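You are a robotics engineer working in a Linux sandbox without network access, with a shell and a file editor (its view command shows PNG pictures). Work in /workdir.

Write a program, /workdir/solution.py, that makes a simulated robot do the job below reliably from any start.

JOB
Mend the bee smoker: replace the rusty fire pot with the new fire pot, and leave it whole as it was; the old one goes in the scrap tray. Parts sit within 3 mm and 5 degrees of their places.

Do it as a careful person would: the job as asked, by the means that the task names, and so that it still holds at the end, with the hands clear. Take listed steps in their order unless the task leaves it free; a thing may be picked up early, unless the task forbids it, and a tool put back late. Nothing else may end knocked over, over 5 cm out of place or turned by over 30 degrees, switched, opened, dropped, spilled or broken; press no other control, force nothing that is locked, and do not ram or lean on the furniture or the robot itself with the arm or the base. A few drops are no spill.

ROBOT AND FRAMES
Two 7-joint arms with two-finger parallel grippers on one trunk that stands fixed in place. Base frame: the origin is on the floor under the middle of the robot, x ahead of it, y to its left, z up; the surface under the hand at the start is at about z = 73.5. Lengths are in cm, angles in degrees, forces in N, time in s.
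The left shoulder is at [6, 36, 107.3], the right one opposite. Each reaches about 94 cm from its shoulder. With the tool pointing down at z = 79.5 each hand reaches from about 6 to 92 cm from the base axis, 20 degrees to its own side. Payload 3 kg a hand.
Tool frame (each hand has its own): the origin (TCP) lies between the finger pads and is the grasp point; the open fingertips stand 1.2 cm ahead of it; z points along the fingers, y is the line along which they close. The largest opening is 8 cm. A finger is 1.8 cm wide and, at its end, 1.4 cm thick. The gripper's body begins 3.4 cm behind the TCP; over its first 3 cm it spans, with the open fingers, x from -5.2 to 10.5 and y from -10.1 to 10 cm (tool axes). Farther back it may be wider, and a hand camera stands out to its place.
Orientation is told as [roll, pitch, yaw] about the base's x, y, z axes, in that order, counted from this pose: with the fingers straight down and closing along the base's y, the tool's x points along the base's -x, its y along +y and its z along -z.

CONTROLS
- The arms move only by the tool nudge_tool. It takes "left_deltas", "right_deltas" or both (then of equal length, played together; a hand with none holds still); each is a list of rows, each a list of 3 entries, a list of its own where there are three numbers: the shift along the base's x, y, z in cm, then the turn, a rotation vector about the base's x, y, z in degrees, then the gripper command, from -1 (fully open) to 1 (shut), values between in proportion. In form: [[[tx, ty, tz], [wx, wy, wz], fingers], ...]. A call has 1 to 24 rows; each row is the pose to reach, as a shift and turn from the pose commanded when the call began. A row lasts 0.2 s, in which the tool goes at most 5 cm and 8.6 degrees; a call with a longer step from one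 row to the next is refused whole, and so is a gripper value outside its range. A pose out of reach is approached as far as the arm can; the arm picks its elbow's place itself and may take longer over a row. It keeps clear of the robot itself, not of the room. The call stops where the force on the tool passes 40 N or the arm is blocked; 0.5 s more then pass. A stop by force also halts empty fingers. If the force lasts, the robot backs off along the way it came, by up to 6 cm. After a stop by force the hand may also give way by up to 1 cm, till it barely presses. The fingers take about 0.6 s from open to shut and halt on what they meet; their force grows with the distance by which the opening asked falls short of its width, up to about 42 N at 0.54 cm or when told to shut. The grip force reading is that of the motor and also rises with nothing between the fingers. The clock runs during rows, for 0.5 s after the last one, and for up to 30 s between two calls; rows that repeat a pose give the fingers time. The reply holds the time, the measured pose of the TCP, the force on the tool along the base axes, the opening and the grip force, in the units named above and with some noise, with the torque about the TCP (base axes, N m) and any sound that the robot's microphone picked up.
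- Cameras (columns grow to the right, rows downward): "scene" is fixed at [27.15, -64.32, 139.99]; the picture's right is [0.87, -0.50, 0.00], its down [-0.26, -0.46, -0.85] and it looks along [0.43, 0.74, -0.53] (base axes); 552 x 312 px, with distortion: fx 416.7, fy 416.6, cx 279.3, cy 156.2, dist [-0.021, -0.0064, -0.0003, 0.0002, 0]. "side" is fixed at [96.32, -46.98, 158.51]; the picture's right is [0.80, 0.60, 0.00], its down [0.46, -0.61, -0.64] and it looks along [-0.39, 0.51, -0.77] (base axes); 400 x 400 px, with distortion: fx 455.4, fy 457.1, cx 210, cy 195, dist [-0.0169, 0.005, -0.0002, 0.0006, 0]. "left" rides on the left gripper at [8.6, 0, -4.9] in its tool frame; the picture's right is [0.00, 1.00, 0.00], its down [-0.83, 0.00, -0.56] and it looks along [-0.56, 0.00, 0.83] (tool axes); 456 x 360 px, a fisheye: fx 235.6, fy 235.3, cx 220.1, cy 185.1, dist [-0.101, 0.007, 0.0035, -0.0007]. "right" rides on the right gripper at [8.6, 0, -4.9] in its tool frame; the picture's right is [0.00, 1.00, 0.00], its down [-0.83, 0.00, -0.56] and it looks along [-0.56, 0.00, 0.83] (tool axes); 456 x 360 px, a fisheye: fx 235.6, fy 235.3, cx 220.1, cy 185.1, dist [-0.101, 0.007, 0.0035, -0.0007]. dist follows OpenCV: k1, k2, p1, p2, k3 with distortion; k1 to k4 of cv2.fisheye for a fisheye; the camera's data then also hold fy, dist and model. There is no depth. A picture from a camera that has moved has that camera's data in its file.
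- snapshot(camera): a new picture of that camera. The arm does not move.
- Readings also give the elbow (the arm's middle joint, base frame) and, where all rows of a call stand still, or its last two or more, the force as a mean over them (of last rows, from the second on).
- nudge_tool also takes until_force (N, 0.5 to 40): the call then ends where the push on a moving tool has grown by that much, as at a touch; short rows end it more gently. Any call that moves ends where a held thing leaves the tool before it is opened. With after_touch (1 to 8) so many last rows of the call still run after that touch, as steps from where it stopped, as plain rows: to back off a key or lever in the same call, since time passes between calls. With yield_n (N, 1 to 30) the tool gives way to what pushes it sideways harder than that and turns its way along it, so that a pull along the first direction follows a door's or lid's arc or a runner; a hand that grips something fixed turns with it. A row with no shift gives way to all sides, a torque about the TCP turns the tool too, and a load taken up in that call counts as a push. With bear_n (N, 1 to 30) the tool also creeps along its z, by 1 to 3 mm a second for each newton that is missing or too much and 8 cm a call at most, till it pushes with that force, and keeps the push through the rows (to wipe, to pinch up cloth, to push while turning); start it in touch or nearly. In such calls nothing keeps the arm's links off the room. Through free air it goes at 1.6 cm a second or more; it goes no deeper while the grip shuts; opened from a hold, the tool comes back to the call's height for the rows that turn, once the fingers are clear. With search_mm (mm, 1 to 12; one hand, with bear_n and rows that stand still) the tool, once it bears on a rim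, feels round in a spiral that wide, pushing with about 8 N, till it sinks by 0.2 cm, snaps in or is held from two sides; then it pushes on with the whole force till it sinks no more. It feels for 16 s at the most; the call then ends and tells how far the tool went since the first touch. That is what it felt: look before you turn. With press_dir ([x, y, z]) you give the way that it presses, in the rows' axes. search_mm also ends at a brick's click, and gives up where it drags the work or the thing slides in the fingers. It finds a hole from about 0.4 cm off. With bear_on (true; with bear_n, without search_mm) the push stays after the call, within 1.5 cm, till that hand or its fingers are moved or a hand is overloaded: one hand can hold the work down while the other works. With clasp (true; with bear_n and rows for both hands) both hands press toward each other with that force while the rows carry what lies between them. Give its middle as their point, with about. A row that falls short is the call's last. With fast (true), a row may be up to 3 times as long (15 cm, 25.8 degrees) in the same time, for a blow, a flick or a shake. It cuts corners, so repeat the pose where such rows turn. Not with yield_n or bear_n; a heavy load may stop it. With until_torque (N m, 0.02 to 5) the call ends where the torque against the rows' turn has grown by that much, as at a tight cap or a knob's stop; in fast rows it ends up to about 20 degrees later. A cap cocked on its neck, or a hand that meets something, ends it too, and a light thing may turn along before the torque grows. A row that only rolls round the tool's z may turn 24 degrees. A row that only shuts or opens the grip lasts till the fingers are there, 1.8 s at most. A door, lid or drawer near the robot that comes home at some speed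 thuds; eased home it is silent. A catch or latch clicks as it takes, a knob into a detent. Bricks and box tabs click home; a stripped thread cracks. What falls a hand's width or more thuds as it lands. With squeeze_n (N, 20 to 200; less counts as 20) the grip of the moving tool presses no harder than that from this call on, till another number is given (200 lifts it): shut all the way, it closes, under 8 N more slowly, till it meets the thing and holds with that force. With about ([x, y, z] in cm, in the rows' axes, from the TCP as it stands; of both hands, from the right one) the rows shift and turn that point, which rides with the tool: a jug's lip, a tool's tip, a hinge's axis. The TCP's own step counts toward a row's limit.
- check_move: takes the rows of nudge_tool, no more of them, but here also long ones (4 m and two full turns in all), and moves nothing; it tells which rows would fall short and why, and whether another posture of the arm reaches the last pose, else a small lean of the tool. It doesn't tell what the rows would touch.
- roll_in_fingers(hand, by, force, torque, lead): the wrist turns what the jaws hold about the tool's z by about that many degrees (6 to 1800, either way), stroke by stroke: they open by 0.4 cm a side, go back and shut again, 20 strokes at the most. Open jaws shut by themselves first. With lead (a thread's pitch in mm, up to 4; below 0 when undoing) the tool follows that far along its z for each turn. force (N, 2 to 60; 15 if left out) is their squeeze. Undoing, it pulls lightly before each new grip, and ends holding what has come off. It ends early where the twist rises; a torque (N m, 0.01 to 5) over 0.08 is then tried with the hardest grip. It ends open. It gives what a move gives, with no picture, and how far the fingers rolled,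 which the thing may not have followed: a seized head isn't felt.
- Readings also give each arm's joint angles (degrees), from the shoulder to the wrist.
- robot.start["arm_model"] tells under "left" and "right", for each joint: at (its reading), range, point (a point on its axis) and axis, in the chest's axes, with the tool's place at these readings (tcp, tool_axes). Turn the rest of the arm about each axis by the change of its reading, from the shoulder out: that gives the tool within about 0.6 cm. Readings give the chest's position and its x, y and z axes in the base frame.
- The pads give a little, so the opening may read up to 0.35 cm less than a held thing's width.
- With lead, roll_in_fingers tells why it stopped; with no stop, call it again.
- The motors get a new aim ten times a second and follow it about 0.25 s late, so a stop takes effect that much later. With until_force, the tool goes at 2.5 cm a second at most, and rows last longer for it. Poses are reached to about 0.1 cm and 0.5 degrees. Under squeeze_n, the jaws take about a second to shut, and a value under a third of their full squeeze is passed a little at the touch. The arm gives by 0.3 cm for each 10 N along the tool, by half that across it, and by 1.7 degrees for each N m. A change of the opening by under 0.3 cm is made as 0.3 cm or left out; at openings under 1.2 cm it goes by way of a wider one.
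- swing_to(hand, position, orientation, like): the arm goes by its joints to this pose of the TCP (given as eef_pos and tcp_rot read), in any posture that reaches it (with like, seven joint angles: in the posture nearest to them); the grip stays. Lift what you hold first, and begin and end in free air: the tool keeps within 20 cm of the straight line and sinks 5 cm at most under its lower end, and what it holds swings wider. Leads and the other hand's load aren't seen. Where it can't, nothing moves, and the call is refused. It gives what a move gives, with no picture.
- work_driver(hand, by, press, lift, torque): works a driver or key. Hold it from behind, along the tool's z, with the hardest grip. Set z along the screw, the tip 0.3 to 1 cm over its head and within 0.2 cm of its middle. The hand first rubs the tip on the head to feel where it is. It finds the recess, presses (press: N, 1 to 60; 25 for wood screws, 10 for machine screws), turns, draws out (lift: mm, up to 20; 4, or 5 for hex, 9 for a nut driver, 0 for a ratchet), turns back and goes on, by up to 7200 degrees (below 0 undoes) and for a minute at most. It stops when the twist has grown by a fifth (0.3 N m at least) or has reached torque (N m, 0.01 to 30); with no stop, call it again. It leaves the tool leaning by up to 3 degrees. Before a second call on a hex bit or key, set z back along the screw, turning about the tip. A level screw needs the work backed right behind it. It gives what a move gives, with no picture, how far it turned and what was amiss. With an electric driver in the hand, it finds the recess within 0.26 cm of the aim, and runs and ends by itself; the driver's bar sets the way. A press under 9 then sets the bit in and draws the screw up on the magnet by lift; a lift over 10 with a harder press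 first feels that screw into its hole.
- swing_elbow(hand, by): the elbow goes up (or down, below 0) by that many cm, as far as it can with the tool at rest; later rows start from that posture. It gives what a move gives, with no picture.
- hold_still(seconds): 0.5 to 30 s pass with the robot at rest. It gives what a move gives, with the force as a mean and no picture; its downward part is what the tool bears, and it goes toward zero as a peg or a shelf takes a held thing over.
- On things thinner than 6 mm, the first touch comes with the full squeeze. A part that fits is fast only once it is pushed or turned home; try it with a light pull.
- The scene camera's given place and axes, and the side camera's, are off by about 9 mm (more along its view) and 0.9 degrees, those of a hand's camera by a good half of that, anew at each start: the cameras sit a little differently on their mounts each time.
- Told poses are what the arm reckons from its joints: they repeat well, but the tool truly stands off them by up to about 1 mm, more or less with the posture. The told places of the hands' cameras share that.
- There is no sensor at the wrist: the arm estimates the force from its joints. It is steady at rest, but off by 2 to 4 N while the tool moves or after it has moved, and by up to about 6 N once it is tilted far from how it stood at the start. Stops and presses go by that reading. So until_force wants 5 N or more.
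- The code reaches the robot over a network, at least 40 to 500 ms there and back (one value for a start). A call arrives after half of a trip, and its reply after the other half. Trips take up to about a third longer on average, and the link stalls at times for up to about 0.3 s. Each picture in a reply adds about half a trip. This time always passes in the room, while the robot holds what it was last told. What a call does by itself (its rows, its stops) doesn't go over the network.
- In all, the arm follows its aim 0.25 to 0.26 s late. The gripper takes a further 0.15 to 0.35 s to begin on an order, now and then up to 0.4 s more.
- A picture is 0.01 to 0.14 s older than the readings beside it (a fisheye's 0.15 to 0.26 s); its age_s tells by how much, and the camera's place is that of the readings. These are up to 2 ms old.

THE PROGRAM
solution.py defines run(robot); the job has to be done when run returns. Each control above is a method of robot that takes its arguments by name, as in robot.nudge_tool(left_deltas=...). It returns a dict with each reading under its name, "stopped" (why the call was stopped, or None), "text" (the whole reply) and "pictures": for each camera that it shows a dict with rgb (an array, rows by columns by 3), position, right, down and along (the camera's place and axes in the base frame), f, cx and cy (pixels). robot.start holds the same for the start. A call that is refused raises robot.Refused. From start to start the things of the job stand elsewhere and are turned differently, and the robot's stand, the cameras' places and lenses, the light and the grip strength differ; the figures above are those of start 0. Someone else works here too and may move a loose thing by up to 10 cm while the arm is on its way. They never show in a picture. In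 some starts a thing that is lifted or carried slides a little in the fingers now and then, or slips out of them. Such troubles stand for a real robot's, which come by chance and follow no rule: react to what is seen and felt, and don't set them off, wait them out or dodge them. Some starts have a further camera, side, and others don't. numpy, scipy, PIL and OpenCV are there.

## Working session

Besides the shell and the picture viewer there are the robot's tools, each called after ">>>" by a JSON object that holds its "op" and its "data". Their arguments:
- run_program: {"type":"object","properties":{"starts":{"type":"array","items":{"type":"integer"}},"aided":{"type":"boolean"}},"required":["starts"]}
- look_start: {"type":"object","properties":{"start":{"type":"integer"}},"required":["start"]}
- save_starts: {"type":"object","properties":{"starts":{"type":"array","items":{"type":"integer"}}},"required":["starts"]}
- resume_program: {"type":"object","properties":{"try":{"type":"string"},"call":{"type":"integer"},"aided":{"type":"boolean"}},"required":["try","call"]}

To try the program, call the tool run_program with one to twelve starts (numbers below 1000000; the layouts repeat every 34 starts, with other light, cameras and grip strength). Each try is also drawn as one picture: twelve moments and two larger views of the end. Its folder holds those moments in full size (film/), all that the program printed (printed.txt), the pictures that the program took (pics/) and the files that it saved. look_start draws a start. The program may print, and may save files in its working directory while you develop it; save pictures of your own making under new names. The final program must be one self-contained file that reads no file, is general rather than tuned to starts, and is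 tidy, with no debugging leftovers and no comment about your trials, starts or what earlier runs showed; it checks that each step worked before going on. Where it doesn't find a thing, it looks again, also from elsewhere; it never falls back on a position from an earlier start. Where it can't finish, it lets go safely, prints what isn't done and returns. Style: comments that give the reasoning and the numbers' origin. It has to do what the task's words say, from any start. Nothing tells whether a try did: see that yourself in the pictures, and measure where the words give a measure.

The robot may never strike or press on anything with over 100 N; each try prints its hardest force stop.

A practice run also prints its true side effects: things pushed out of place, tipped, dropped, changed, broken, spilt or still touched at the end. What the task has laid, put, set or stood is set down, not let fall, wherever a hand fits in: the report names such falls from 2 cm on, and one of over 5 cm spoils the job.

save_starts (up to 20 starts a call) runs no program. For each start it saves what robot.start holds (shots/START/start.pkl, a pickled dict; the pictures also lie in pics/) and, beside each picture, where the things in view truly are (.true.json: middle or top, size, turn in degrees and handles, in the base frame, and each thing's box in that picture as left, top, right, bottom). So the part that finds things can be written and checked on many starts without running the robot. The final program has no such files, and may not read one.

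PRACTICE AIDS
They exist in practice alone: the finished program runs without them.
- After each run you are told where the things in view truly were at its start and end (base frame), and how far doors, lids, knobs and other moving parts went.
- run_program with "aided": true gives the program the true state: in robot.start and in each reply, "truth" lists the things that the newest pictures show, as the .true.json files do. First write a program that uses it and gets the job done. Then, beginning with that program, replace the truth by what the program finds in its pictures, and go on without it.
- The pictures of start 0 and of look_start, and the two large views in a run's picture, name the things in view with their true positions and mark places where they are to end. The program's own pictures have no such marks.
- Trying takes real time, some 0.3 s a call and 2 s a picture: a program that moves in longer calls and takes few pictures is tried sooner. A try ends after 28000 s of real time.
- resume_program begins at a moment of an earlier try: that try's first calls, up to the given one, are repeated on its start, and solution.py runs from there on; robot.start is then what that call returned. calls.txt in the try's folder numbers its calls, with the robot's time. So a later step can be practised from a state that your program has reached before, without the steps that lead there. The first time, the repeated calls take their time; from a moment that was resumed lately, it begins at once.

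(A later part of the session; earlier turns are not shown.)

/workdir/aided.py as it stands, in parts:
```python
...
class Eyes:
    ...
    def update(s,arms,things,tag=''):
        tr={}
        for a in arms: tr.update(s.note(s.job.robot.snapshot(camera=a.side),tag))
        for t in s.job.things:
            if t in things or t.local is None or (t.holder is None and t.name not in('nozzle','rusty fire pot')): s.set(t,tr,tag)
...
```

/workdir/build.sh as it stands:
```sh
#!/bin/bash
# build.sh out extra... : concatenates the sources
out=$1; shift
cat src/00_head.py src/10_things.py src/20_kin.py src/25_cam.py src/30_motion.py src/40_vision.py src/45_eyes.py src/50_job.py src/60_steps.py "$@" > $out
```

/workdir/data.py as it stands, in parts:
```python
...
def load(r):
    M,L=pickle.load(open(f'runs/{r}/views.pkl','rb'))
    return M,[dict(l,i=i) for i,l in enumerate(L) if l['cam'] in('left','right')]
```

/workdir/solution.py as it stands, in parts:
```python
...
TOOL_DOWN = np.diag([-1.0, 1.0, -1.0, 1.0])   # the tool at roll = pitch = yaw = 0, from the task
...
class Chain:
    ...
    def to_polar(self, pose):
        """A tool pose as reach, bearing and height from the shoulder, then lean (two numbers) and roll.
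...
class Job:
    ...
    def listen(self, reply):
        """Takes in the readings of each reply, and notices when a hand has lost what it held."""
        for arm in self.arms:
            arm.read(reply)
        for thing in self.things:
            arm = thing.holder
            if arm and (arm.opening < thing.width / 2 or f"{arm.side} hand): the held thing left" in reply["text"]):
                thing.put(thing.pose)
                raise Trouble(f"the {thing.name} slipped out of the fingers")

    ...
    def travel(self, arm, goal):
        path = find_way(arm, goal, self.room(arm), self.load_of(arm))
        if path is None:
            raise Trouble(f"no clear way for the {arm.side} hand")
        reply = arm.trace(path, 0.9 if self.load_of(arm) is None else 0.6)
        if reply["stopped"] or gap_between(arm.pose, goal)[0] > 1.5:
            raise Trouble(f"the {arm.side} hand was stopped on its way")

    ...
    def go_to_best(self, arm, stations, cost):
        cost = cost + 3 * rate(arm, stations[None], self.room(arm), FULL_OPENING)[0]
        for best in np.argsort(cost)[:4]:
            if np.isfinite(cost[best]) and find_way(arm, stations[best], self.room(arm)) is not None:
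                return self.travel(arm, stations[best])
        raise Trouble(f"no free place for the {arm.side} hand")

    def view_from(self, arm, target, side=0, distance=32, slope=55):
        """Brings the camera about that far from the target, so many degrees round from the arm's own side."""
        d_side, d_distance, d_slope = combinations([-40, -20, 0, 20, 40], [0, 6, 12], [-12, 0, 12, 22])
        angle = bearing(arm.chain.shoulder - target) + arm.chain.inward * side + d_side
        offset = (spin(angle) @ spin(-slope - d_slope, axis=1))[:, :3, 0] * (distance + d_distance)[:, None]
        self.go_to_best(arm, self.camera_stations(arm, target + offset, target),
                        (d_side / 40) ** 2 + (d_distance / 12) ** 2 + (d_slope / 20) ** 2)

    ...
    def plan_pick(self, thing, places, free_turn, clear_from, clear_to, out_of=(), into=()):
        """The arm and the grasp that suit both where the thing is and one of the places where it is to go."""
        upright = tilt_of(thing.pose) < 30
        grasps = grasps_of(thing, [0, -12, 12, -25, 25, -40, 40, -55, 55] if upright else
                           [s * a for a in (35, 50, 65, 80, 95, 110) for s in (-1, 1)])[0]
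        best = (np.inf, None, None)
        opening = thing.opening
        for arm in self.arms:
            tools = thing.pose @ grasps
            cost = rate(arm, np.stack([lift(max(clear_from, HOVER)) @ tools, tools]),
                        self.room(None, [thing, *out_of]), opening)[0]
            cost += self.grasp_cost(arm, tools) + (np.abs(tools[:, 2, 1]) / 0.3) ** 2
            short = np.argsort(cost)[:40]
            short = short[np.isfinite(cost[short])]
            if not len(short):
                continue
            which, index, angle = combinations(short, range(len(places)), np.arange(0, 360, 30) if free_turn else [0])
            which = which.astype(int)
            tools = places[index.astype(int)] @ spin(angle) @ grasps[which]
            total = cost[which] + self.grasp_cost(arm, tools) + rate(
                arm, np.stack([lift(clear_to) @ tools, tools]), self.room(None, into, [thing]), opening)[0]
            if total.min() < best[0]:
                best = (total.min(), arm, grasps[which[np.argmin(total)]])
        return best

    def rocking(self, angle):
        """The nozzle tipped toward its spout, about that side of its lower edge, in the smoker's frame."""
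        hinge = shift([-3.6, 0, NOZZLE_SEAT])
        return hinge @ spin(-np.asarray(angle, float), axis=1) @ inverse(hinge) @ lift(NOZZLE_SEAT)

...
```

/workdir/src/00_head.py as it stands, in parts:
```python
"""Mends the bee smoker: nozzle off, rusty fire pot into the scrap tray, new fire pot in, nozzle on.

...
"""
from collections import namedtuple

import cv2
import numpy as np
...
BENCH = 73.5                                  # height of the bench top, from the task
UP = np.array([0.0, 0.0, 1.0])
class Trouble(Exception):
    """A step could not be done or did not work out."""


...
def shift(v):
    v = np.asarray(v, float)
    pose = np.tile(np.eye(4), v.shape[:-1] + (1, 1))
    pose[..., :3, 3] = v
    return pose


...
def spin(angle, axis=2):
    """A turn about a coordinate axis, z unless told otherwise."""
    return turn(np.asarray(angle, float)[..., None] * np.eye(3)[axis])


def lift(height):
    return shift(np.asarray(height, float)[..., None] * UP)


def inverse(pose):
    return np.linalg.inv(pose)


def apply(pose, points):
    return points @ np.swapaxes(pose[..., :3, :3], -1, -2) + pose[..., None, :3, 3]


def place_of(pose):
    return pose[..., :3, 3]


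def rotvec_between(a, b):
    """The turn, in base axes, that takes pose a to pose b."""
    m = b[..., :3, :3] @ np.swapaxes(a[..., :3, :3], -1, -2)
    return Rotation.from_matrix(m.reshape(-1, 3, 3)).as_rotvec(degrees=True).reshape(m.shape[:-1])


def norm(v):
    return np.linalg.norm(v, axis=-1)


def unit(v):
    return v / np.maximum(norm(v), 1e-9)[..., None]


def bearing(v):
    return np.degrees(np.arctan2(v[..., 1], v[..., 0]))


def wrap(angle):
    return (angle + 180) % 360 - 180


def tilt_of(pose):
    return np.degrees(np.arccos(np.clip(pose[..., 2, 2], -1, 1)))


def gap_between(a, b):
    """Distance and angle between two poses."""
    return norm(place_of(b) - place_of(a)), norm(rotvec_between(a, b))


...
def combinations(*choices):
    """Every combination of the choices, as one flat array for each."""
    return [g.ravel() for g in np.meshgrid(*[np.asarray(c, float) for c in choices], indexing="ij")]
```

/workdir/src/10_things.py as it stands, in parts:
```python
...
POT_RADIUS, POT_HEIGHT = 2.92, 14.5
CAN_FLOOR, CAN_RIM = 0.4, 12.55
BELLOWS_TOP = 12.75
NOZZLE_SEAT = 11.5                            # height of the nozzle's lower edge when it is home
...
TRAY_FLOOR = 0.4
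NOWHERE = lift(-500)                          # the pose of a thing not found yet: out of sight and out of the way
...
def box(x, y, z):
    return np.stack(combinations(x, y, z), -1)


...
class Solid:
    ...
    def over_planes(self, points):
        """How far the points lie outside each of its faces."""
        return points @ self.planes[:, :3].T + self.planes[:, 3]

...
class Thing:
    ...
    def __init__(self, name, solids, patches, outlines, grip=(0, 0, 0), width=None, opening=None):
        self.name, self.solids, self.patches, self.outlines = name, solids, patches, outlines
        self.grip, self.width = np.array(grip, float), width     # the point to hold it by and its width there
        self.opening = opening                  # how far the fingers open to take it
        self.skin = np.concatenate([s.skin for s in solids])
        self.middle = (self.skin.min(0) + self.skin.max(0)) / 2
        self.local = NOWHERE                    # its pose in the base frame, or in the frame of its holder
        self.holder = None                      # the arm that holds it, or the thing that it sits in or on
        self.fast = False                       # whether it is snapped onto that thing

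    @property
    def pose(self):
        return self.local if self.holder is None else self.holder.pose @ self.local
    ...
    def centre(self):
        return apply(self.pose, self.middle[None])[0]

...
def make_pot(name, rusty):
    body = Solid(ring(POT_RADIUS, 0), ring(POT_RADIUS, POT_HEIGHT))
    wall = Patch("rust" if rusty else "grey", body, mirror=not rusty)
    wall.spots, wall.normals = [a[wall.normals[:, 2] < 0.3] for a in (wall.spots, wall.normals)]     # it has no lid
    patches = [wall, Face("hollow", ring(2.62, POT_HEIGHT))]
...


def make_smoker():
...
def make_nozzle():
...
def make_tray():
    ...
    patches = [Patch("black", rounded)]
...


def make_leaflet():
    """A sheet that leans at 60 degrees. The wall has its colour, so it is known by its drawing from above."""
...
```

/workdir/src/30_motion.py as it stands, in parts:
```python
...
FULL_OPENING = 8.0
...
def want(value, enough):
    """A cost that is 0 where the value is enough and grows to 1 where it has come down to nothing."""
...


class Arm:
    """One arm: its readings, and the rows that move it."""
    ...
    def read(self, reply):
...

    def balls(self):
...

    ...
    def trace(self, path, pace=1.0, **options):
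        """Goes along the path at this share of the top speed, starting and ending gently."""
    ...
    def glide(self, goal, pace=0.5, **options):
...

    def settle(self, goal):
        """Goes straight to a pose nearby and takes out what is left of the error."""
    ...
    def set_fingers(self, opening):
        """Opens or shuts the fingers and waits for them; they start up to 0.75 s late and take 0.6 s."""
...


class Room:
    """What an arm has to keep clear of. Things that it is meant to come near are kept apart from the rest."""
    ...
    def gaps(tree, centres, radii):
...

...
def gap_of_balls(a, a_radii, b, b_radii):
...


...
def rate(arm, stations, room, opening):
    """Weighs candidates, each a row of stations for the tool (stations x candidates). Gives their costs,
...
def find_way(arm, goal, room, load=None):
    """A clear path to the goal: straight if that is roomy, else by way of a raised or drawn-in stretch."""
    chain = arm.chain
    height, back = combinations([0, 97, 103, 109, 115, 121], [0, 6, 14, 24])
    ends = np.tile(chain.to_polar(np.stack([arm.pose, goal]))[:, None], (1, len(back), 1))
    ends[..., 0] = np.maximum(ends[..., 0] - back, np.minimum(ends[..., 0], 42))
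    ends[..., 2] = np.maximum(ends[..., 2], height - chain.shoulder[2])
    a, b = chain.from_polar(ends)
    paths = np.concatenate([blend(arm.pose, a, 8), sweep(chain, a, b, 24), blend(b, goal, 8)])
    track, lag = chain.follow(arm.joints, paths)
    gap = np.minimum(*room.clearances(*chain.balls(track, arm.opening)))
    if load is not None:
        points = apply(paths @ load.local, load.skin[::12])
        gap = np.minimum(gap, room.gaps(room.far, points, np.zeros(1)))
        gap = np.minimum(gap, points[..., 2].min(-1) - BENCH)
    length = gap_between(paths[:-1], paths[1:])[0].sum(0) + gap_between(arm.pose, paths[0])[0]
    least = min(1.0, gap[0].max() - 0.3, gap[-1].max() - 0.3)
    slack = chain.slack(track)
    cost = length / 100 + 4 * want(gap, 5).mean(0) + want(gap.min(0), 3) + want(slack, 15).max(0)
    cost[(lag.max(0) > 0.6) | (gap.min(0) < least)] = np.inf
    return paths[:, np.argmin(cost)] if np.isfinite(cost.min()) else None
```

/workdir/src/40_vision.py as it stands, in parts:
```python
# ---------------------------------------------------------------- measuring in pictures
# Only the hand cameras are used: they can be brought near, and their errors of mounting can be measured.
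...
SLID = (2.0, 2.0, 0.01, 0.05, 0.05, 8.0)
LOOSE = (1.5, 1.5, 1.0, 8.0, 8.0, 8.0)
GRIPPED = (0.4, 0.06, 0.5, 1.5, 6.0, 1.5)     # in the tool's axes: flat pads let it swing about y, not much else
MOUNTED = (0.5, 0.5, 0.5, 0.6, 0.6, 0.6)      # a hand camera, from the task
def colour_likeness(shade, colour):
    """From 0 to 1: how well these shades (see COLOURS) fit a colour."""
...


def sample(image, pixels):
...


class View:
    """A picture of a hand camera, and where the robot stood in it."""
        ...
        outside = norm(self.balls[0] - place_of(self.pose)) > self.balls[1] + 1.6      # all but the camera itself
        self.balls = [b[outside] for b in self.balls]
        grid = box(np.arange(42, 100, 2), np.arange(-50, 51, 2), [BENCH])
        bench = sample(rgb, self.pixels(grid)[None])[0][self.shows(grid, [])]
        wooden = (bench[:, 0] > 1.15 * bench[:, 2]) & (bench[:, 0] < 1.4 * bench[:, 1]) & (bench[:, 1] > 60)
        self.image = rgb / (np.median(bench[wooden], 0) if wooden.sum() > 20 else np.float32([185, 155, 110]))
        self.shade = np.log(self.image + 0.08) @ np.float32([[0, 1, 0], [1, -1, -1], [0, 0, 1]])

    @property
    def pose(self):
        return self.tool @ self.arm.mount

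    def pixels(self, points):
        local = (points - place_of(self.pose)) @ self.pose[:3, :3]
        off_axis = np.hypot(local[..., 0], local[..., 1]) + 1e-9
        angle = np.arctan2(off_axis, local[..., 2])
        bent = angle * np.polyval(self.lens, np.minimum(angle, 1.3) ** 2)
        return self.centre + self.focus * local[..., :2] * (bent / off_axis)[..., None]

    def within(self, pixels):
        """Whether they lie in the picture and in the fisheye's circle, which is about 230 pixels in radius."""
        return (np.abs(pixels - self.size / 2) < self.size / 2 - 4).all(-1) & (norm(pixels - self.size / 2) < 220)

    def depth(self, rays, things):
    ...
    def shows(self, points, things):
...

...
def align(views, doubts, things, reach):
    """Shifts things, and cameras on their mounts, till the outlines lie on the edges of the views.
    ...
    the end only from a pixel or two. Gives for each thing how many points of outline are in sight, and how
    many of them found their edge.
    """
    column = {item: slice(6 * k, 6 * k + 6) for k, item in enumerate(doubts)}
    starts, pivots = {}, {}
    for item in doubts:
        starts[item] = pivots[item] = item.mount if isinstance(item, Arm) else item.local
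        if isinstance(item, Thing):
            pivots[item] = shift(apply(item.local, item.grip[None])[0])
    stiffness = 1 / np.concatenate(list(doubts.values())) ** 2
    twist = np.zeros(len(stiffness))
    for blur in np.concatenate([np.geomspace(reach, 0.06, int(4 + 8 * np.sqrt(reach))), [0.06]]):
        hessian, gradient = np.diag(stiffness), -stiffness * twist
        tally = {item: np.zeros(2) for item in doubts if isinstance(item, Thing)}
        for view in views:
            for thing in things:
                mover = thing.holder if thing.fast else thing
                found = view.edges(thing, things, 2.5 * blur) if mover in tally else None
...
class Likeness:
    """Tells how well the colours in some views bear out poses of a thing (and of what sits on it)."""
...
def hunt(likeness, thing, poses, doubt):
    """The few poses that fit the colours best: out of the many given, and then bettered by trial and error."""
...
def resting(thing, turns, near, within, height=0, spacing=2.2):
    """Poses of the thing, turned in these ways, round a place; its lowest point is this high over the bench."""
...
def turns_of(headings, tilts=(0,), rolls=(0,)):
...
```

```bash
cd /workdir && mkdir -p old && cp src/50_job.py src/60_steps.py aided.py old/ && python3 - <<'E'
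s=open('src/10_things.py').read()
s=s.replace('''        self.fast = False                       # whether it is snapped onto that thing
''','''        self.fast = False                       # whether it is snapped onto that thing
        self.standing = False                   # whether it stands flat on the bench or on another floor
        self.placed = False                     # whether a hand has put it where the job wants it
''').replace('''    @property
    def upright(self):
        return tilt_of(self.pose) < 1

    def put(self, pose, holder=None, fast=False):
        self.holder, self.fast, self.local = holder, fast, pose if holder is None else inverse(holder.pose) @ pose
''','''    @property
    def held(self):
        return isinstance(self.holder, Arm)

    def put(self, pose, holder=None, fast=False, standing=False):
        self.local = pose if holder is None else inverse(holder.pose) @ pose
        self.holder, self.fast, self.standing = holder, fast, standing
''')
open('src/10_things.py','w').write(s)
s=open('src/40_vision.py').read()
s=s.replace('''            pivots[item] = shift(apply(item.local, item.grip[None])[0])
''','''            pivots[item] = np.eye(4) if item.held else shift(apply(item.local, item.grip[None])[0])
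''')
open('src/40_vision.py','w').write(s)
s=open('src/30_motion.py').read()
s=s.replace('''    height, back = combinations([0, 97, 103, 109, 115, 121], [0, 6, 14, 24])
    ends = np.tile(chain.to_polar(np.stack([arm.pose, goal]))[:, None], (1, len(back), 1))
    ends[..., 0] = np.maximum(ends[..., 0] - back, np.minimum(ends[..., 0], 42))
    ends[..., 2] = np.maximum(ends[..., 2], height - chain.shoulder[2])
''','''    rise, back = combinations([-99, -8, -4, 0, 3, 7, 12, 18, 25], [0, 6, 14, 24])
    ends = np.tile(chain.to_polar(np.stack([arm.pose, goal]))[:, None], (1, len(back), 1))
    ends[..., 0] = np.maximum(ends[..., 0] - back, np.minimum(ends[..., 0], 42))
    ends[..., 2] = np.maximum(ends[..., 2], ends[..., 2].max() + rise)
''').replace('''    if load is not None:
        points = apply(paths @ load.local, load.skin[::12])
        gap = np.minimum(gap, room.gaps(room.far, points, np.zeros(1)))
        gap = np.minimum(gap, points[..., 2].min(-1) - BENCH)
    length = gap_between(paths[:-1], paths[1:])[0].sum(0) + gap_between(arm.pose, paths[0])[0]
''','''    cost = (gap_between(paths[:-1], paths[1:])[0].sum(0) + gap_between(arm.pose, paths[0])[0]) / 100
    if load is not None:                                # a load is best kept low, and off the bench's edge
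        points = apply(paths @ load.local, load.skin[::5])
        height = points[..., 2].min(-1) - BENCH
        gap = np.minimum(gap, np.minimum(room.gaps(room.far, points, np.zeros(1)), height))
        cost += height.max(0) / 15 + back / 24
''').replace('''    cost = length / 100 + 4 * want(gap, 5).mean(0) + want(gap.min(0), 3) + want(slack, 15).max(0)
''','''    cost += 4 * want(gap, 5).mean(0) + 2 * want(gap.min(0), 3) + want(slack, 15).max(0)
''')
open('src/30_motion.py','w').write(s)
E
cat > src/45_eyes.py <<'E'
# ---------------------------------------------------------------- knowing where the things are

BENCH_MIDDLE = np.array([68.0, 0.0, BENCH])   # the middle of what both arms reach

# How well a pose fits some views: the share of the outline's points in sight that lie on an edge, how far the
# colours agree (-1 to 1), and both in one number. True poses have a merit of about 1, false ones mostly under 0.7.
Fit = namedtuple("Fit", "merit share colour seen local")


class Scene:
    """The things of the job, with their poses kept up to date from pictures."""

    def __init__(self):
        self.smoker, self.nozzle, self.tray, self.leaflet = make_smoker(), make_nozzle(), make_tray(), make_leaflet()
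        self.old_pot, self.new_pot = make_pot("rusty fire pot", True), make_pot("new fire pot", False)
        self.things = [self.smoker, self.leaflet, self.tray, self.nozzle, self.old_pot, self.new_pot]
        self.nozzle.put(NOWHERE @ lift(NOZZLE_SEAT), self.smoker, fast=True)
        self.old_pot.put(NOWHERE @ lift(CAN_FLOOR), self.smoker, standing=True)
        self.not_bench = None

    def map_bench(self, views):
        """Notes the places that are not bench: beyond its edges, or under things that the job has no use for."""
        xs, ys = np.arange(20, 110, 2), np.arange(-60, 61, 2)
        grid = box(xs, ys, [BENCH])
        votes = sum(view.shows(grid, self.things) * (
            colour_likeness(sample(view.shade, view.pixels(grid)[None])[0], "bench") - 0.25) for view in views)
        covered = self.footprints().query(grid[:, :2])[0] < 3
        bench = ndimage.median_filter(((votes > 0) | covered).reshape(len(xs), len(ys)), 5, mode="constant")
        self.not_bench = cKDTree(grid[~bench.ravel(), :2])

    def footprints(self, without=None):
        return cKDTree(np.concatenate([apply(t.pose, t.skin)[:, :2] for t in self.things if t is not without]))

    def in_can(self, thing):
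        spot = place_of(inverse(self.smoker.pose) @ thing.pose)
        return norm(spot[:2]) < 2 and abs(spot[2]) < 2 and tilt_of(thing.pose) < 10

    def in_tray(self, thing):
        """Whether all of it is within the tray's walls and it reaches down to the floor."""
        skin = apply(inverse(self.tray.pose) @ thing.pose, thing.skin)
        return (np.abs(skin[:, :2]).max(0) < (9.6, 6.6)).all() and abs(skin[:, 2].min() - TRAY_FLOOR) < 1

    def lay(self, thing, pose):
        """Notes a loose thing's pose. If that is about upright and about on a floor, it stands flat there."""
        thing.put(pose)
        in_can, in_tray = thing.width and self.in_can(thing), thing.width and self.in_tray(thing)
        floor = BENCH + (CAN_FLOOR if in_can else TRAY_FLOOR if in_tray else 0)
        if tilt_of(pose) < 10 and pose[2, 3] < floor + 1.5:
            thing.put(shift([*place_of(pose)[:2], floor]) @ spin(bearing(pose[:3, 0])),
                      self.smoker if in_can else None, standing=True)

    def fit(self, views, likeness, thing, start, doubt, reach):
        thing.local = start
        seen, found = align(views, {thing: doubt}, self.things, reach)[thing]
        colour = likeness(thing.pose[None])[0]
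        return Fit(found / (seen + 20) + colour / 2, found / max(seen, 1), colour, seen, thing.local)

    def guesses(self, thing, near, within, standing):
        """The poses in which the thing may have come to rest round a place, as sets with their doubts."""
        def poses(*turns, **options):
            return resting(thing, turns_of(*turns), near, within, **options)
        all_round = np.arange(0, 360, 30)
        if thing in (self.old_pot, self.new_pot):
            yield poses([0], spacing=1.2), SLID
            if not standing:
                yield poses(np.arange(0, 360, 20), [90]), SLID
                yield poses(np.arange(0, 360, 20), [90], height=1), LOOSE       # it may lean on the tray
        else:
            yield poses(np.arange(-40, 41, 10) if thing is self.leaflet else all_round), SLID
            if thing is self.nozzle and not standing:
                yield poses(all_round, [111.5], [-95.7, 95.7]), SLID            # on its seam, knob and spout
                yield poses(all_round, [100], np.arange(-120, 121, 60)), LOOSE
                yield resting(thing, turns_of(all_round, [0, 25], all_round), place_of(self.smoker.pose), 6,
                              CAN_RIM), LOOSE                                   # fallen back on the can

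    def overlaps(self, thing, poses):
        """Whether a part would have its middle within 2 cm of another thing; all three are thicker than that."""
        middles = apply(poses, thing.middle[None])[:, 0]
        others = [t for t in self.things if thing.width and t is not thing and not t.lost]
        return np.any([np.zeros(len(poses))] + [solid.over_planes(apply(inverse(t.pose), middles)).max(-1) < 2
                                                for t in others for solid in t.solids], 0)

    def locate(self, views, thing, near=BENCH_MIDDLE, within=99, standing=False):
        """Hunts for a loose thing. Gives the best fit, and leaves the thing there."""
        likeness, pots = Likeness(views, thing, self.things), (self.old_pot, self.new_pot)
        starts = [(pose, doubt) for poses, doubt in self.guesses(thing, near, within, standing) if len(poses)
                  for pose in hunt(lambda p, step=1: likeness(p, step) - self.overlaps(thing, p), thing, poses, doubt)]
        if thing in pots:
            flip = lift(POT_HEIGHT) @ spin(180, axis=1)                         # its two ends look much alike
            starts += [(pose @ flip, doubt) for pose, doubt in starts if tilt_of(pose) > 45]
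            if not any(pot.holder is self.smoker for pot in pots if pot is not thing):
                starts.append((self.smoker.pose @ lift(CAN_FLOOR), SLID))
        fits = []
        for pose, doubt in starts:
            self.lay(thing, pose)
            thing.put(thing.pose)
            fit = self.fit(views, likeness, thing, thing.local, doubt, 1.2)
            fits.append(fit._replace(merit=fit.merit - 0.05 * (doubt is LOOSE)))    # the simpler story wins a tie
        best = max(fits, key=lambda fit: fit.merit)
        self.lay(thing, best.local)
        return best

    def measure(self, views, thing):
        """Measures a thing where it was: first as if untouched, then as if shifted. Says whether it is there."""
        likeness, start = Likeness(views, thing, self.things), thing.local
        doubt = np.array(GRIPPED if thing.held else SLID if thing.standing else LOOSE)
        best = self.fit(views, likeness, thing, start, doubt / 10, 0.25)
        if best.seen < 30:                              # too little of it shows to tell either way
            return True
        swings = np.arange(-90, 91, 12) if thing.held and best.merit < 0.65 else []
        for pose in [start] + [spin(angle, axis=1) @ start for angle in swings]:
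            fit = self.fit(views, likeness, thing, pose, doubt, 1.2)
            best = fit if fit.merit > best.merit + 0.03 else best
        thing.local = best.local
        if best.share < 0.7 and not thing.held:
            kept = thing.pose, thing.holder, thing.fast, thing.standing
            fit = self.locate(views, thing, thing.centre, 7, thing.standing)
            if fit.merit > best.merit + 0.08:
                best = fit
            else:
                thing.put(*kept)
        return best.merit > 0.55 or best.share > 0.6

    def gone(self, views, thing):
        """Whether the views show that a thing is no longer where it was."""
        start = thing.local
        fit = self.fit(views, Likeness(views, thing, self.things), thing, start, np.array(SLID) / 10, 0.25)
        thing.local = start
        return fit.seen > 30 and fit.share < 0.35 and fit.colour < -0.1
E
cat > src/50_job.py <<'E'
# ---------------------------------------------------------------- getting about and looking

class Scout(Scene):
    """Moves the hands through free air, and finds the things with their cameras."""

    def __init__(self, robot):
        super().__init__()
        self.robot = robot
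        self.arms = [Arm(robot, side, self.listen) for side in ("left", "right")]
        self.last_seen = {}

    def listen(self, reply):
        """Takes in the readings of each reply, and notices when a hand has lost what it held."""
        for arm in self.arms:
            arm.read(reply)
        for arm in self.arms:
            thing = self.load_of(arm)
            if thing and (arm.opening < thing.width / 2 or f"{arm.side} hand): the held thing left" in reply["text"]):
                self.lose(thing)
                raise Trouble(f"the {thing.name} slipped out of the fingers")

    def lose(self, thing):
        self.last_seen[thing], thing.placed = thing.centre, False
        thing.put(NOWHERE)

    def other(self, arm):
        return self.arms[arm is self.arms[0]]

    def load_of(self, arm):
        return next((t for t in self.things if t.holder is arm), None)

    def room(self, arm=None, near=(), without=()):
        things = [t for t in self.things if t not in without and (arm is None or t.holder is not arm)]
        return Room(things, None if arm is None else self.other(arm), near)

    def travel(self, arm, goal):
        path = find_way(arm, goal, self.room(arm), self.load_of(arm))
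        if path is None:
            raise Trouble(f"no clear way for the {arm.side} hand")
        reply = arm.trace(path, 0.9 if self.load_of(arm) is None else 0.5)
        if reply["stopped"] or gap_between(arm.pose, goal)[0] > 1.5:
            raise Trouble(f"the {arm.side} hand was stopped on its way")

    def point_camera(self, arm, places, cost, target):
        """Brings the camera, upright and facing the target, to the best of these places. False if none will do."""
        along = unit(target - places)
        right = unit(np.cross(UP, along))
        cameras = shift(places)
        cameras[:, :3, :3] = np.stack([right, np.cross(along, right), along], -1)
        stations = cameras @ inverse(arm.mount)
        cost = cost + 3 * rate(arm, stations[None], self.room(arm), FULL_OPENING)[0]
        for best in np.argsort(cost)[:4]:
            if np.isfinite(cost[best]) and find_way(arm, stations[best], self.room(arm)) is not None:
                arm.fingers = -1
                if gap_between(arm.pose, stations[best])[0] > 3:
                    self.travel(arm, stations[best])
                return True
        return False

    def view_from(self, arm, target, side=0, distance=32, slope=55):
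        """Brings the camera about that far from the target, so many degrees round from the arm's own side."""
        d_side, d_distance, d_slope = combinations([-40, -20, 0, 20, 40], [0, 6, 12], [-12, 0, 12, 22])
        angle = bearing(arm.chain.shoulder - target) + arm.chain.inward * side + d_side
        offset = (spin(angle) @ spin(-slope - d_slope, axis=1))[:, :3, 0] * (distance + d_distance)[:, None]
        return self.point_camera(arm, target + offset, (d_side / 40) ** 2 + (d_distance / 12) ** 2 + (d_slope / 20) ** 2,
                                 target)

    def stand_by(self, arm, work=BENCH_MIDDLE):
        """Draws an empty hand back to its own side, well away from the work, with the bench in sight."""
        x, y, z = combinations([38, 46], [46, 54, 62], [110, 116])
        places = np.stack([x, -arm.chain.inward * y, z], -1)
        if not self.point_camera(arm, places, 2 * want(np.abs(places[:, 1] - work[1]), 50) + (y + z) / 100,
                                 (work + BENCH_MIDDLE) / 2 + 8 * UP):
            raise Trouble(f"no free place for the {arm.side} hand")

    def shoot(self, arm):
        return View(self.robot.snapshot(camera=arm.side)["pictures"][arm.side], arm, self.arms)

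    def look(self, *wanted):
        """Measures these things anew and checks that the others are still there. Says whether one has shifted."""
        views = [self.shoot(arm) for arm in self.arms]
        before = [t.pose for t in wanted]
        for thing in [*wanted, *[t for t in self.things if t not in wanted and not t.held]]:
            if thing.lost or thing.fast:
                continue
            if not self.measure(views, thing) if thing in wanted else self.gone(views, thing):
                if not thing.held:
                    self.lose(thing)
                raise Trouble(f"the {thing.name} is not where it was")
        return any(max(np.array(gap_between(a, t.pose)) / (1.5, 12)) > 1 for a, t in zip(before, wanted))

    def views_round(self, target):
        """Pictures of a place from two sides, by the nearer of the empty hands."""
        free = sorted((arm for arm in self.arms if not self.load_of(arm)), key=lambda a: norm(a.chain.shoulder - target))
        for arm in free[1:]:
            self.stand_by(arm, target)
        return [self.shoot(free[0]) for side in (-50, 40) if self.view_from(free[0], target, side, 34)]

    def find(self, thing, views=()):
        """Searches the bench for a thing. A guess counts only once two pictures from nearby bear it out."""
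        views = list(views) or [self.shoot(arm) for arm in self.arms]
        spots = [self.last_seen.get(thing, BENCH_MIDDLE), *(BENCH_MIDDLE + box((-12, 16), (-26, 26), [0]))]
        for spot in spots:
            if self.locate(views, thing).merit > 0.7:
                spot = thing.centre
            else:
                thing.put(NOWHERE)
            new = self.views_round(np.array([*spot[:2], min(spot[2], BENCH + 12)]))
            if new and self.locate(new, thing, spot, 20).merit > 0.8:
                return
            views = views[-6:] + new
            thing.put(NOWHERE)
        raise Hopeless(f"the {thing.name} is nowhere on the bench")

    def survey(self):
        """Finds everything, and with it how the two cameras sit on their mounts."""
        views = [View(self.robot.start["pictures"][arm.side], arm, self.arms) for arm in self.arms]
        for arm in self.arms:
            self.stand_by(arm)
            views.append(self.shoot(arm))
        spots = list(BENCH_MIDDLE + box([0], (-20, 20, 0), [12]))
        while self.locate(views, self.smoker).colour < 0.25:        # the cameras are too far off yet to go by edges
            self.smoker.put(NOWHERE)
            if not spots:
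                raise Hopeless("the smoker is nowhere on the bench")
            views = views[-2:] + self.views_round(spots.pop())
        # Three very different views of the smoker by each hand tell its pose apart from the cameras' errors.
        for arm in self.arms:
            self.stand_by(self.other(arm), self.smoker.centre)
            for station in ((-45, 30, 55), (35, 28, 70), (0, 30, 40)):
                if self.view_from(arm, place_of(self.smoker.pose) + 14 * UP, *station):
                    views.append(self.shoot(arm))
        doubts = {self.smoker: SLID, **{arm: MOUNTED for arm in self.arms}}
        align(views, doubts, self.things, 1.5)
        for thing in (self.leaflet, self.tray, self.new_pot):
            if self.locate(views, thing, standing=True).merit > 0.75:
                doubts[thing] = SLID
            else:
                thing.put(NOWHERE)
        align(views, doubts, self.things, 0.4)
        self.map_bench(views)


# ---------------------------------------------------------------- choosing grasps and places

HOVER = 6.0                                   # the hand stops this far over a grasp to look at it


def grasps_of(thing, leans, depths=(0,)):
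    """Tool poses in the thing's frame, and the direction of each. Knob and pots are round, so the fingers may
    close across them in any direction, and the tool may lean about that direction."""
    direction, lean, depth = combinations(np.arange(0, 360, 15), leans, depths)
    return lift(-depth) @ shift(thing.grip) @ spin(direction) @ spin(lean, axis=1) @ TOOL_DOWN, direction


def rocking(angle):
    """The nozzle tipped toward its spout, about that side of its lower edge, in the smoker's frame."""
    hinge = shift([-3.6, 0, NOZZLE_SEAT])
    return hinge @ spin(-np.asarray(angle, float), axis=1) @ inverse(hinge) @ lift(NOZZLE_SEAT)


def grasp_cost(arm, poses):
    """An upright tool with the camera high up and the last joint near its middle sees and holds best."""
    return (((180 - tilt_of(poses)) / 60) ** 2 + want((poses @ arm.mount)[..., 2, 3] - poses[..., 2, 3] + 3, 6)
            + ((arm.chain.to_polar(poses)[..., 5] - 45 * arm.chain.inward) / 300) ** 2)


class Planner(Scout):
    def surroundings(self, thing, pose):
        """The things next to a thing in this pose, and how far it has to go straight up to be clear of them."""
        own = apply(pose, thing.skin)
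        outline, beside, top = cKDTree(own[:, :2]), [], BENCH + 1.8
        for other in self.things:
            skin = apply(other.pose, other.skin)
            gap = outline.query(skin[:, :2], distance_upper_bound=7)[0]
            if other is not thing and not other.lost and gap.min() < 7:
                beside.append(other)
                top = skin[gap < (7 if other is self.tray else 1.5), 2].max(initial=top)
        return beside, max(top + 1.2 - own[:, 2].min(), 1.5)

    def free_spots(self, thing):
        """A few roomy places on the bare bench, in reach of both arms, well in from its edge, and not far to go."""
        spots = box(np.arange(42, 80, 3), np.arange(-39, 40, 3), [BENCH])
        gap, edge = self.footprints(thing).query(spots[:, :2])[0], self.not_bench.query(spots[:, :2])[0]
        reach = np.max([norm((spots - arm.chain.shoulder)[:, :2]) for arm in self.arms], 0)
        cost = 3 * want(gap, 20) + 2 * want(edge, 22) + np.maximum(reach - 75, 0) / 20 + (
            norm((spots - thing.centre)[:, :2]) + norm(spots - place_of(self.smoker.pose))) / 150
        cost[(gap < 7) | (edge < 8)] = np.inf
        chosen = []
        while len(chosen) < 5 and np.isfinite(cost).any():
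            chosen.append(spots[np.argmin(cost)])
            cost[norm(spots - chosen[-1]) < 9] = np.inf
        if not chosen:
            raise Hopeless("there is no free place on the bench")
        return shift(np.array(chosen))

    def drop_costs(self, arm, thing, in_hand, places, turns):
        """Weighs each of these holds at each of the places, turned in these ways about the vertical.
        Gives the costs (places x holds x turns) and the thing's poses (places x turns)."""
        goals, costs = places[:, None] @ spin(turns), []
        for rank, goal in enumerate(goals):
            beside, clear = self.surroundings(thing, goal[0])
            tools = (goal @ inverse(in_hand)[:, None]).reshape(-1, 4, 4)
            cost = rate(arm, np.stack([lift(clear + 1) @ tools, tools]), self.room(None, beside, [thing]),
                        thing.opening)[0]
            costs.append((cost + grasp_cost(arm, tools) + rank / 10).reshape(len(in_hand), -1))
        return np.array(costs), goals

    def plan_drop(self, thing, places, free_turn):
        """The best pose at one of the places for a thing as it is held, or None."""
        arm = thing.holder
        costs, goals = self.drop_costs(arm, thing, thing.local[None], places, np.arange(0, 360 if free_turn else 1, 15))
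        roll = arm.chain.to_polar(goals @ inverse(thing.local))[..., 5] - arm.chain.to_polar(arm.pose)[5]
        costs = (costs[:, 0] + np.abs(roll) / 300).ravel()
        return goals.reshape(-1, 4, 4)[np.argmin(costs)] if np.isfinite(costs.min()) else None

    def plan_pick(self, thing, places, free_turn):
        """The arm and the grasp that suit both where the thing is and one of the places where it is to go."""
        if tilt_of(thing.pose) < 30:
            grasps = grasps_of(thing, [0, -12, 12, -25, 25, -40, 40, -55, 55])[0]
        else:                                           # held a little short, so that the tips miss the bench
            leans = [sign * lean for lean in (35, 45, 55, 65, 75, 90, 105) for sign in (-1, 1)]
            grasps = grasps_of(thing, leans, [0] if thing is self.nozzle else [0, 2.5, 5])[0] @ lift(-0.25)
        beside, clear = self.surroundings(thing, thing.pose)
        best = (np.inf, None, None)
        for arm in self.arms:
            tools = thing.pose @ grasps
            cost = rate(arm, np.stack([lift(max(clear, HOVER)) @ tools, tools]), self.room(None, [thing, *beside]),
                        thing.opening)[0]
            cost += grasp_cost(arm, tools) + (tools[:, 2, 1] / 0.3) ** 2        # fingers that close level
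            short = np.argsort(cost)[:min(40, np.isfinite(cost).sum())]
            if len(short):
                total = cost[short] + self.drop_costs(arm, thing, inverse(grasps[short]), places,
                                                      np.arange(0, 360 if free_turn else 1, 30))[0].min((0, 2))
                if total.min() < best[0]:
                    best = (total.min(), arm, grasps[short[np.argmin(total)]])
        return best[1:]

    def plan_pull(self):
        """The arm and the grasp for the knob, and a pose (in the smoker's frame) in which the other hand holds
        the bellows down with its shut fingers, clear of the first."""
        body = self.smoker.pose
        grasps, direction = grasps_of(self.nozzle, [0, -12, 12, -25, 25, -40, 40, -52, 52, -64, 64])
        pulls = np.stack([self.nozzle.pose @ grasps, lift(HOVER) @ self.nozzle.pose @ grasps,
                          body @ rocking(12) @ grasps])
        x, y, heading, lean, roll = combinations([7.3, 8.3], [0, -1.6, 1.6], np.arange(-120, 121, 15),
                                                 [25, 40, 55, 68], np.arange(0, 360, 45))
        presses = spin(heading) @ spin(lean, axis=1) @ spin(roll) @ TOOL_DOWN
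        presses = shift(np.stack([x, y, BELLOWS_TOP + 0.6 + 0 * x], -1)) @ presses @ lift(-0.6)
        above = np.stack([lift(1.2) @ body @ presses, lift(HOVER) @ body @ presses])
        whole = [self.smoker, self.nozzle, self.old_pot, self.new_pot]
        whole = [t for t in whole if t in whole[:2] or t.holder is self.smoker]
        room = self.room(None, whole)
        best = (np.inf, None, None, None)
        for puller in self.arms:
            holder = self.other(puller)
            pull_cost, pull_track = rate(puller, pulls[:2], room, self.nozzle.opening)
            rock_cost, rock_track = rate(puller, pulls[2:], self.room(None, whole, [self.nozzle]), self.nozzle.width)
            # Fingers that close along the smoker's x grip the knob so that it can't swing while it is rocked.
            pull_cost = (np.maximum(pull_cost, rock_cost) + grasp_cost(puller, pulls[0]) / 2
                         + want(np.abs(np.sin(np.radians(direction))), 0.7))
            pull_balls, pull_radii = puller.chain.balls(np.concatenate([pull_track, rock_track]), self.nozzle.opening)
            press_cost, press_track = rate(holder, above, room, 0.0)
            press_cost += (x - 7.3) * 0.3 + np.abs(y) * 0.15 + (lean / 100) ** 2 + want(
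                (above[0] @ holder.mount)[:, 2, 3] - above[0, :, 2, 3] + 6, 8)
            press_balls, press_radii = holder.chain.balls(press_track[0], 0.0)
            for k in np.argsort(pull_cost):
                rest = np.flatnonzero(pull_cost[k] + press_cost < best[0])
                for use in (press_radii > 3, slice(None)):      # the big balls first, as they rule out most pairs
                    gap = gap_of_balls(pull_balls[:, k, None][:, :, use], pull_radii[use],
                                       press_balls[rest][:, use], press_radii[use]).min(0, initial=np.inf)
                    total = pull_cost[k] + press_cost[rest] + 3 * want(gap - 1.5, 4.5)
                    keep = np.argsort(np.where(gap > 2.4, total, np.inf))[:min(40, (gap > 2.4).sum())]
                    rest, total = rest[keep], total[keep]
                if len(rest) and total[0] < best[0]:
                    best = (total[0], puller, grasps[k], presses[rest[0]])
        return best[1:]


E
cat > src/60_steps.py <<'E'
# ---------------------------------------------------------------- the job

class Job(Planner):
    def __init__(self, robot):
        super().__init__(robot)
        self.taken_at = None                            # the tool's pose at the last grasp
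        self.refits = 0

    def take(self, arm, thing, grasp):
        """Hovers over the thing, looks again, comes down and grips."""
        arm.fingers = 1 - 2 * thing.opening / FULL_OPENING
        self.travel(arm, lift(HOVER) @ thing.pose @ grasp)
        if self.look(*([self.smoker] if thing.holder is self.smoker else []), thing):
            raise Trouble(f"the {thing.name} has been moved")
        goal = thing.pose @ grasp
        arm.settle(lift(2.5) @ goal)
        if self.lower(arm, goal, 0) > 0.5:
            raise Trouble(f"the fingers met something on the way down to the {thing.name}")
        arm.set_fingers(0)
        if abs(arm.opening - thing.width + 0.1) > 0.4:  # the pads give, so it reads a little under the width
            raise Trouble(f"the fingers missed the {thing.name}")
        thing.put(thing.pose, arm)
        thing.local[1, 3] -= apply(thing.local, thing.grip[None])[0, 1]      # the fingers centre what they take
        thing.placed, self.taken_at = False, arm.pose

    def lower(self, arm, goal, beyond=0.4):
        """Straight down till something bears, or that far past the goal. Gives the height left over the goal."""
        for _ in range(3):
            height = arm.pose[2, 3]
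            reply = arm.trace([lift(-beyond) @ goal], 0.11, until_force=6)
            # The force reading drifts in motion, so a stop is believed only if the hand will not go on.
            if not reply["stopped"] or arm.pose[2, 3] - goal[2, 3] < 0.25 or height - arm.pose[2, 3] < 0.3:
                break
        return arm.pose[2, 3] - goal[2, 3]

    def let_go(self, thing):
        arm = thing.holder
        self.lay(thing, thing.pose)
        arm.set_fingers(thing.opening)
        arm.glide(lift(HOVER) @ arm.pose)

    def lift_clear(self, thing):
        arm = thing.holder
        if arm.trace([lift(self.surroundings(thing, thing.pose)[1]) @ arm.pose], 0.35)["stopped"]:
            raise Trouble(f"the {thing.name} is caught")

    def pick_up(self, thing, places, free_turn):
        """Takes the thing so that it can go to one of the places. Gives its pose there, or None if it can't."""
        if not thing.held:
            arm, grasp = self.plan_pick(thing, places, free_turn)
            if arm is None:
                return None
            lay_flat = not thing.standing
            self.stand_by(self.other(arm), thing.centre)
            self.take(arm, thing, grasp)
            self.lift_clear(thing)
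            if lay_flat:                                # held by one end, it may have swung in the fingers
                self.look(thing)
        return self.plan_drop(thing, places, free_turn)

    def line_up(self, thing, goal, height, target=None):
        """Holds the thing that high over its goal, by eye. The goal goes along with the target, if there is one.
        Gives the tool's pose for the goal."""
        arm, targets = thing.holder, [] if target is None else [target]
        goal = goal if target is None else inverse(target.pose) @ goal

        def aim():
            return (goal if target is None else target.pose @ goal) @ inverse(thing.local)
        for _ in range(4):
            shifted = self.look(thing, *targets)
            far, angle = gap_between(arm.pose, lift(height) @ aim())
            if shifted:
                self.travel(arm, lift(height) @ aim())
            arm.settle(lift(height) @ aim())
            if far < 0.4 and angle < 2.5:
                return aim()
        raise Trouble(f"the {thing.name} could not be lined up")

    def bring_over(self, thing, goal, target=None):
        """Carries the thing to just over its goal. At the smoker, the other camera comes near to help."""
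        arm, height = thing.holder, self.surroundings(thing, goal)[1] + 0.6
        self.stand_by(self.other(arm), place_of(goal))
        self.travel(arm, lift(height) @ goal @ inverse(thing.local))
        if target is self.smoker:
            self.view_from(self.other(arm), place_of(target.pose) + CAN_RIM * UP, -30, 32, 32)
        return self.line_up(thing, goal, height, target)

    def set_down(self, thing, goal, target=None):
        if self.lower(thing.holder, self.bring_over(thing, goal, target)) > 1:
            raise Trouble(f"the {thing.name} met something before it stood")
        self.let_go(thing)
        self.look(*([] if target is None else [target]), thing)

    def park(self, thing):
        """Stands the thing on a free part of the bench, from where it can be taken anew."""
        goal = self.pick_up(thing, self.free_spots(thing), True)
        if goal is None:
            raise Trouble(f"no way to move the {thing.name}")
        self.set_down(thing, goal)

    # ------------------------------------------------------------ the steps

    def take_nozzle_off(self):
        """The nozzle sits tighter than the smoker weighs. So one hand holds the bellows down, and the other
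        rocks the nozzle off by its knob, which takes less force than a straight pull."""
        puller, grasp, press = self.plan_pull()
        if puller is None:
            raise Trouble("the two hands can't both reach the smoker")
        holder = self.other(puller)
        self.stand_by(puller, self.smoker.centre)
        holder.fingers = 1
        self.travel(holder, lift(HOVER) @ self.smoker.pose @ press)
        if self.look(self.smoker):
            raise Trouble("the smoker has been moved")
        holder.settle(lift(1.5) @ self.smoker.pose @ press)
        if not holder.glide(lift(-1.2) @ self.smoker.pose @ press, 0.06, until_force=5)["stopped"]:
            raise Trouble("the fingers did not meet the bellows")
        self.take(puller, self.nozzle, grasp)
        body, held = self.smoker.pose, inverse(self.nozzle.local)
        start = puller.pose @ inverse(body @ rocking(0) @ held)
        puller.trace([start @ lift(a / 30) @ body @ rocking(a) @ held for a in range(2, 13, 2)], 0.12)
        puller.trace([lift(1) @ puller.pose, lift(2.4) @ self.taken_at], 0.12)
        self.look(self.nozzle, self.smoker)             # a smoker that had come along would not be on the bench
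        self.lift_clear(self.nozzle)
        holder.glide(lift(2) @ holder.pose)

    def scrap_old_pot(self):
        places = self.tray.pose @ shift(box((0, -3, 3), [0], [TRAY_FLOOR]))
        goal = self.pick_up(self.old_pot, places, True)
        if goal is None and not self.old_pot.held and self.in_tray(self.old_pot):
            self.old_pot.placed = True                  # it has fallen in where no fingers get at it
        elif goal is None:
            self.park(self.old_pot)
        else:
            self.set_down(self.old_pot, goal, self.tray)
            self.old_pot.placed = self.in_tray(self.old_pot)

    def fit_new_pot(self):
        pot = self.new_pot
        goal = self.pick_up(pot, (self.smoker.pose @ lift(CAN_FLOOR))[None], True) if tilt_of(pot.pose) < 30 else None
        if goal is None:
            return self.park(pot)
        self.set_down(pot, goal, self.smoker)
        # The can leaves 5 mm of play and the task allows 3. Beyond two more tries the measure itself is in doubt.
        pot.placed = pot.holder is self.smoker and (norm(place_of(pot.local)[:2]) < 0.25 or self.refits >= 2)
        self.refits += not pot.placed

    def put_nozzle_on(self):
        nozzle, smoker = self.nozzle, self.smoker
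        goal = self.pick_up(nozzle, (smoker.pose @ lift(NOZZLE_SEAT))[None], False)
        if goal is None:
            return self.park(nozzle)
        arm = nozzle.holder
        if self.lower(arm, lift(1.8) @ self.bring_over(nozzle, goal, smoker), 0) > 0.4:
            raise Trouble("the nozzle did not go over the fire pot")
        home = self.line_up(nozzle, smoker.pose @ lift(NOZZLE_SEAT), 1.8, smoker)
        # Push fits take 5 to 45 N. The push goes on for a quarter second after its stop, so the faster it is, the
        # further it passes the force asked: by about 5 N at the first pace and 15 N at the last.
        for force, pace in ((22, 0.04), (36, 0.04), (38, 0.07)):
            snapped = "snap" in arm.trace([lift(-2.2) @ home], pace, until_force=force)["text"]
            if snapped:
                break
        if arm.pose[2, 3] < home[2, 3]:
            arm.glide(home, 0.2)                        # ease off, so that nothing springs when the fingers open
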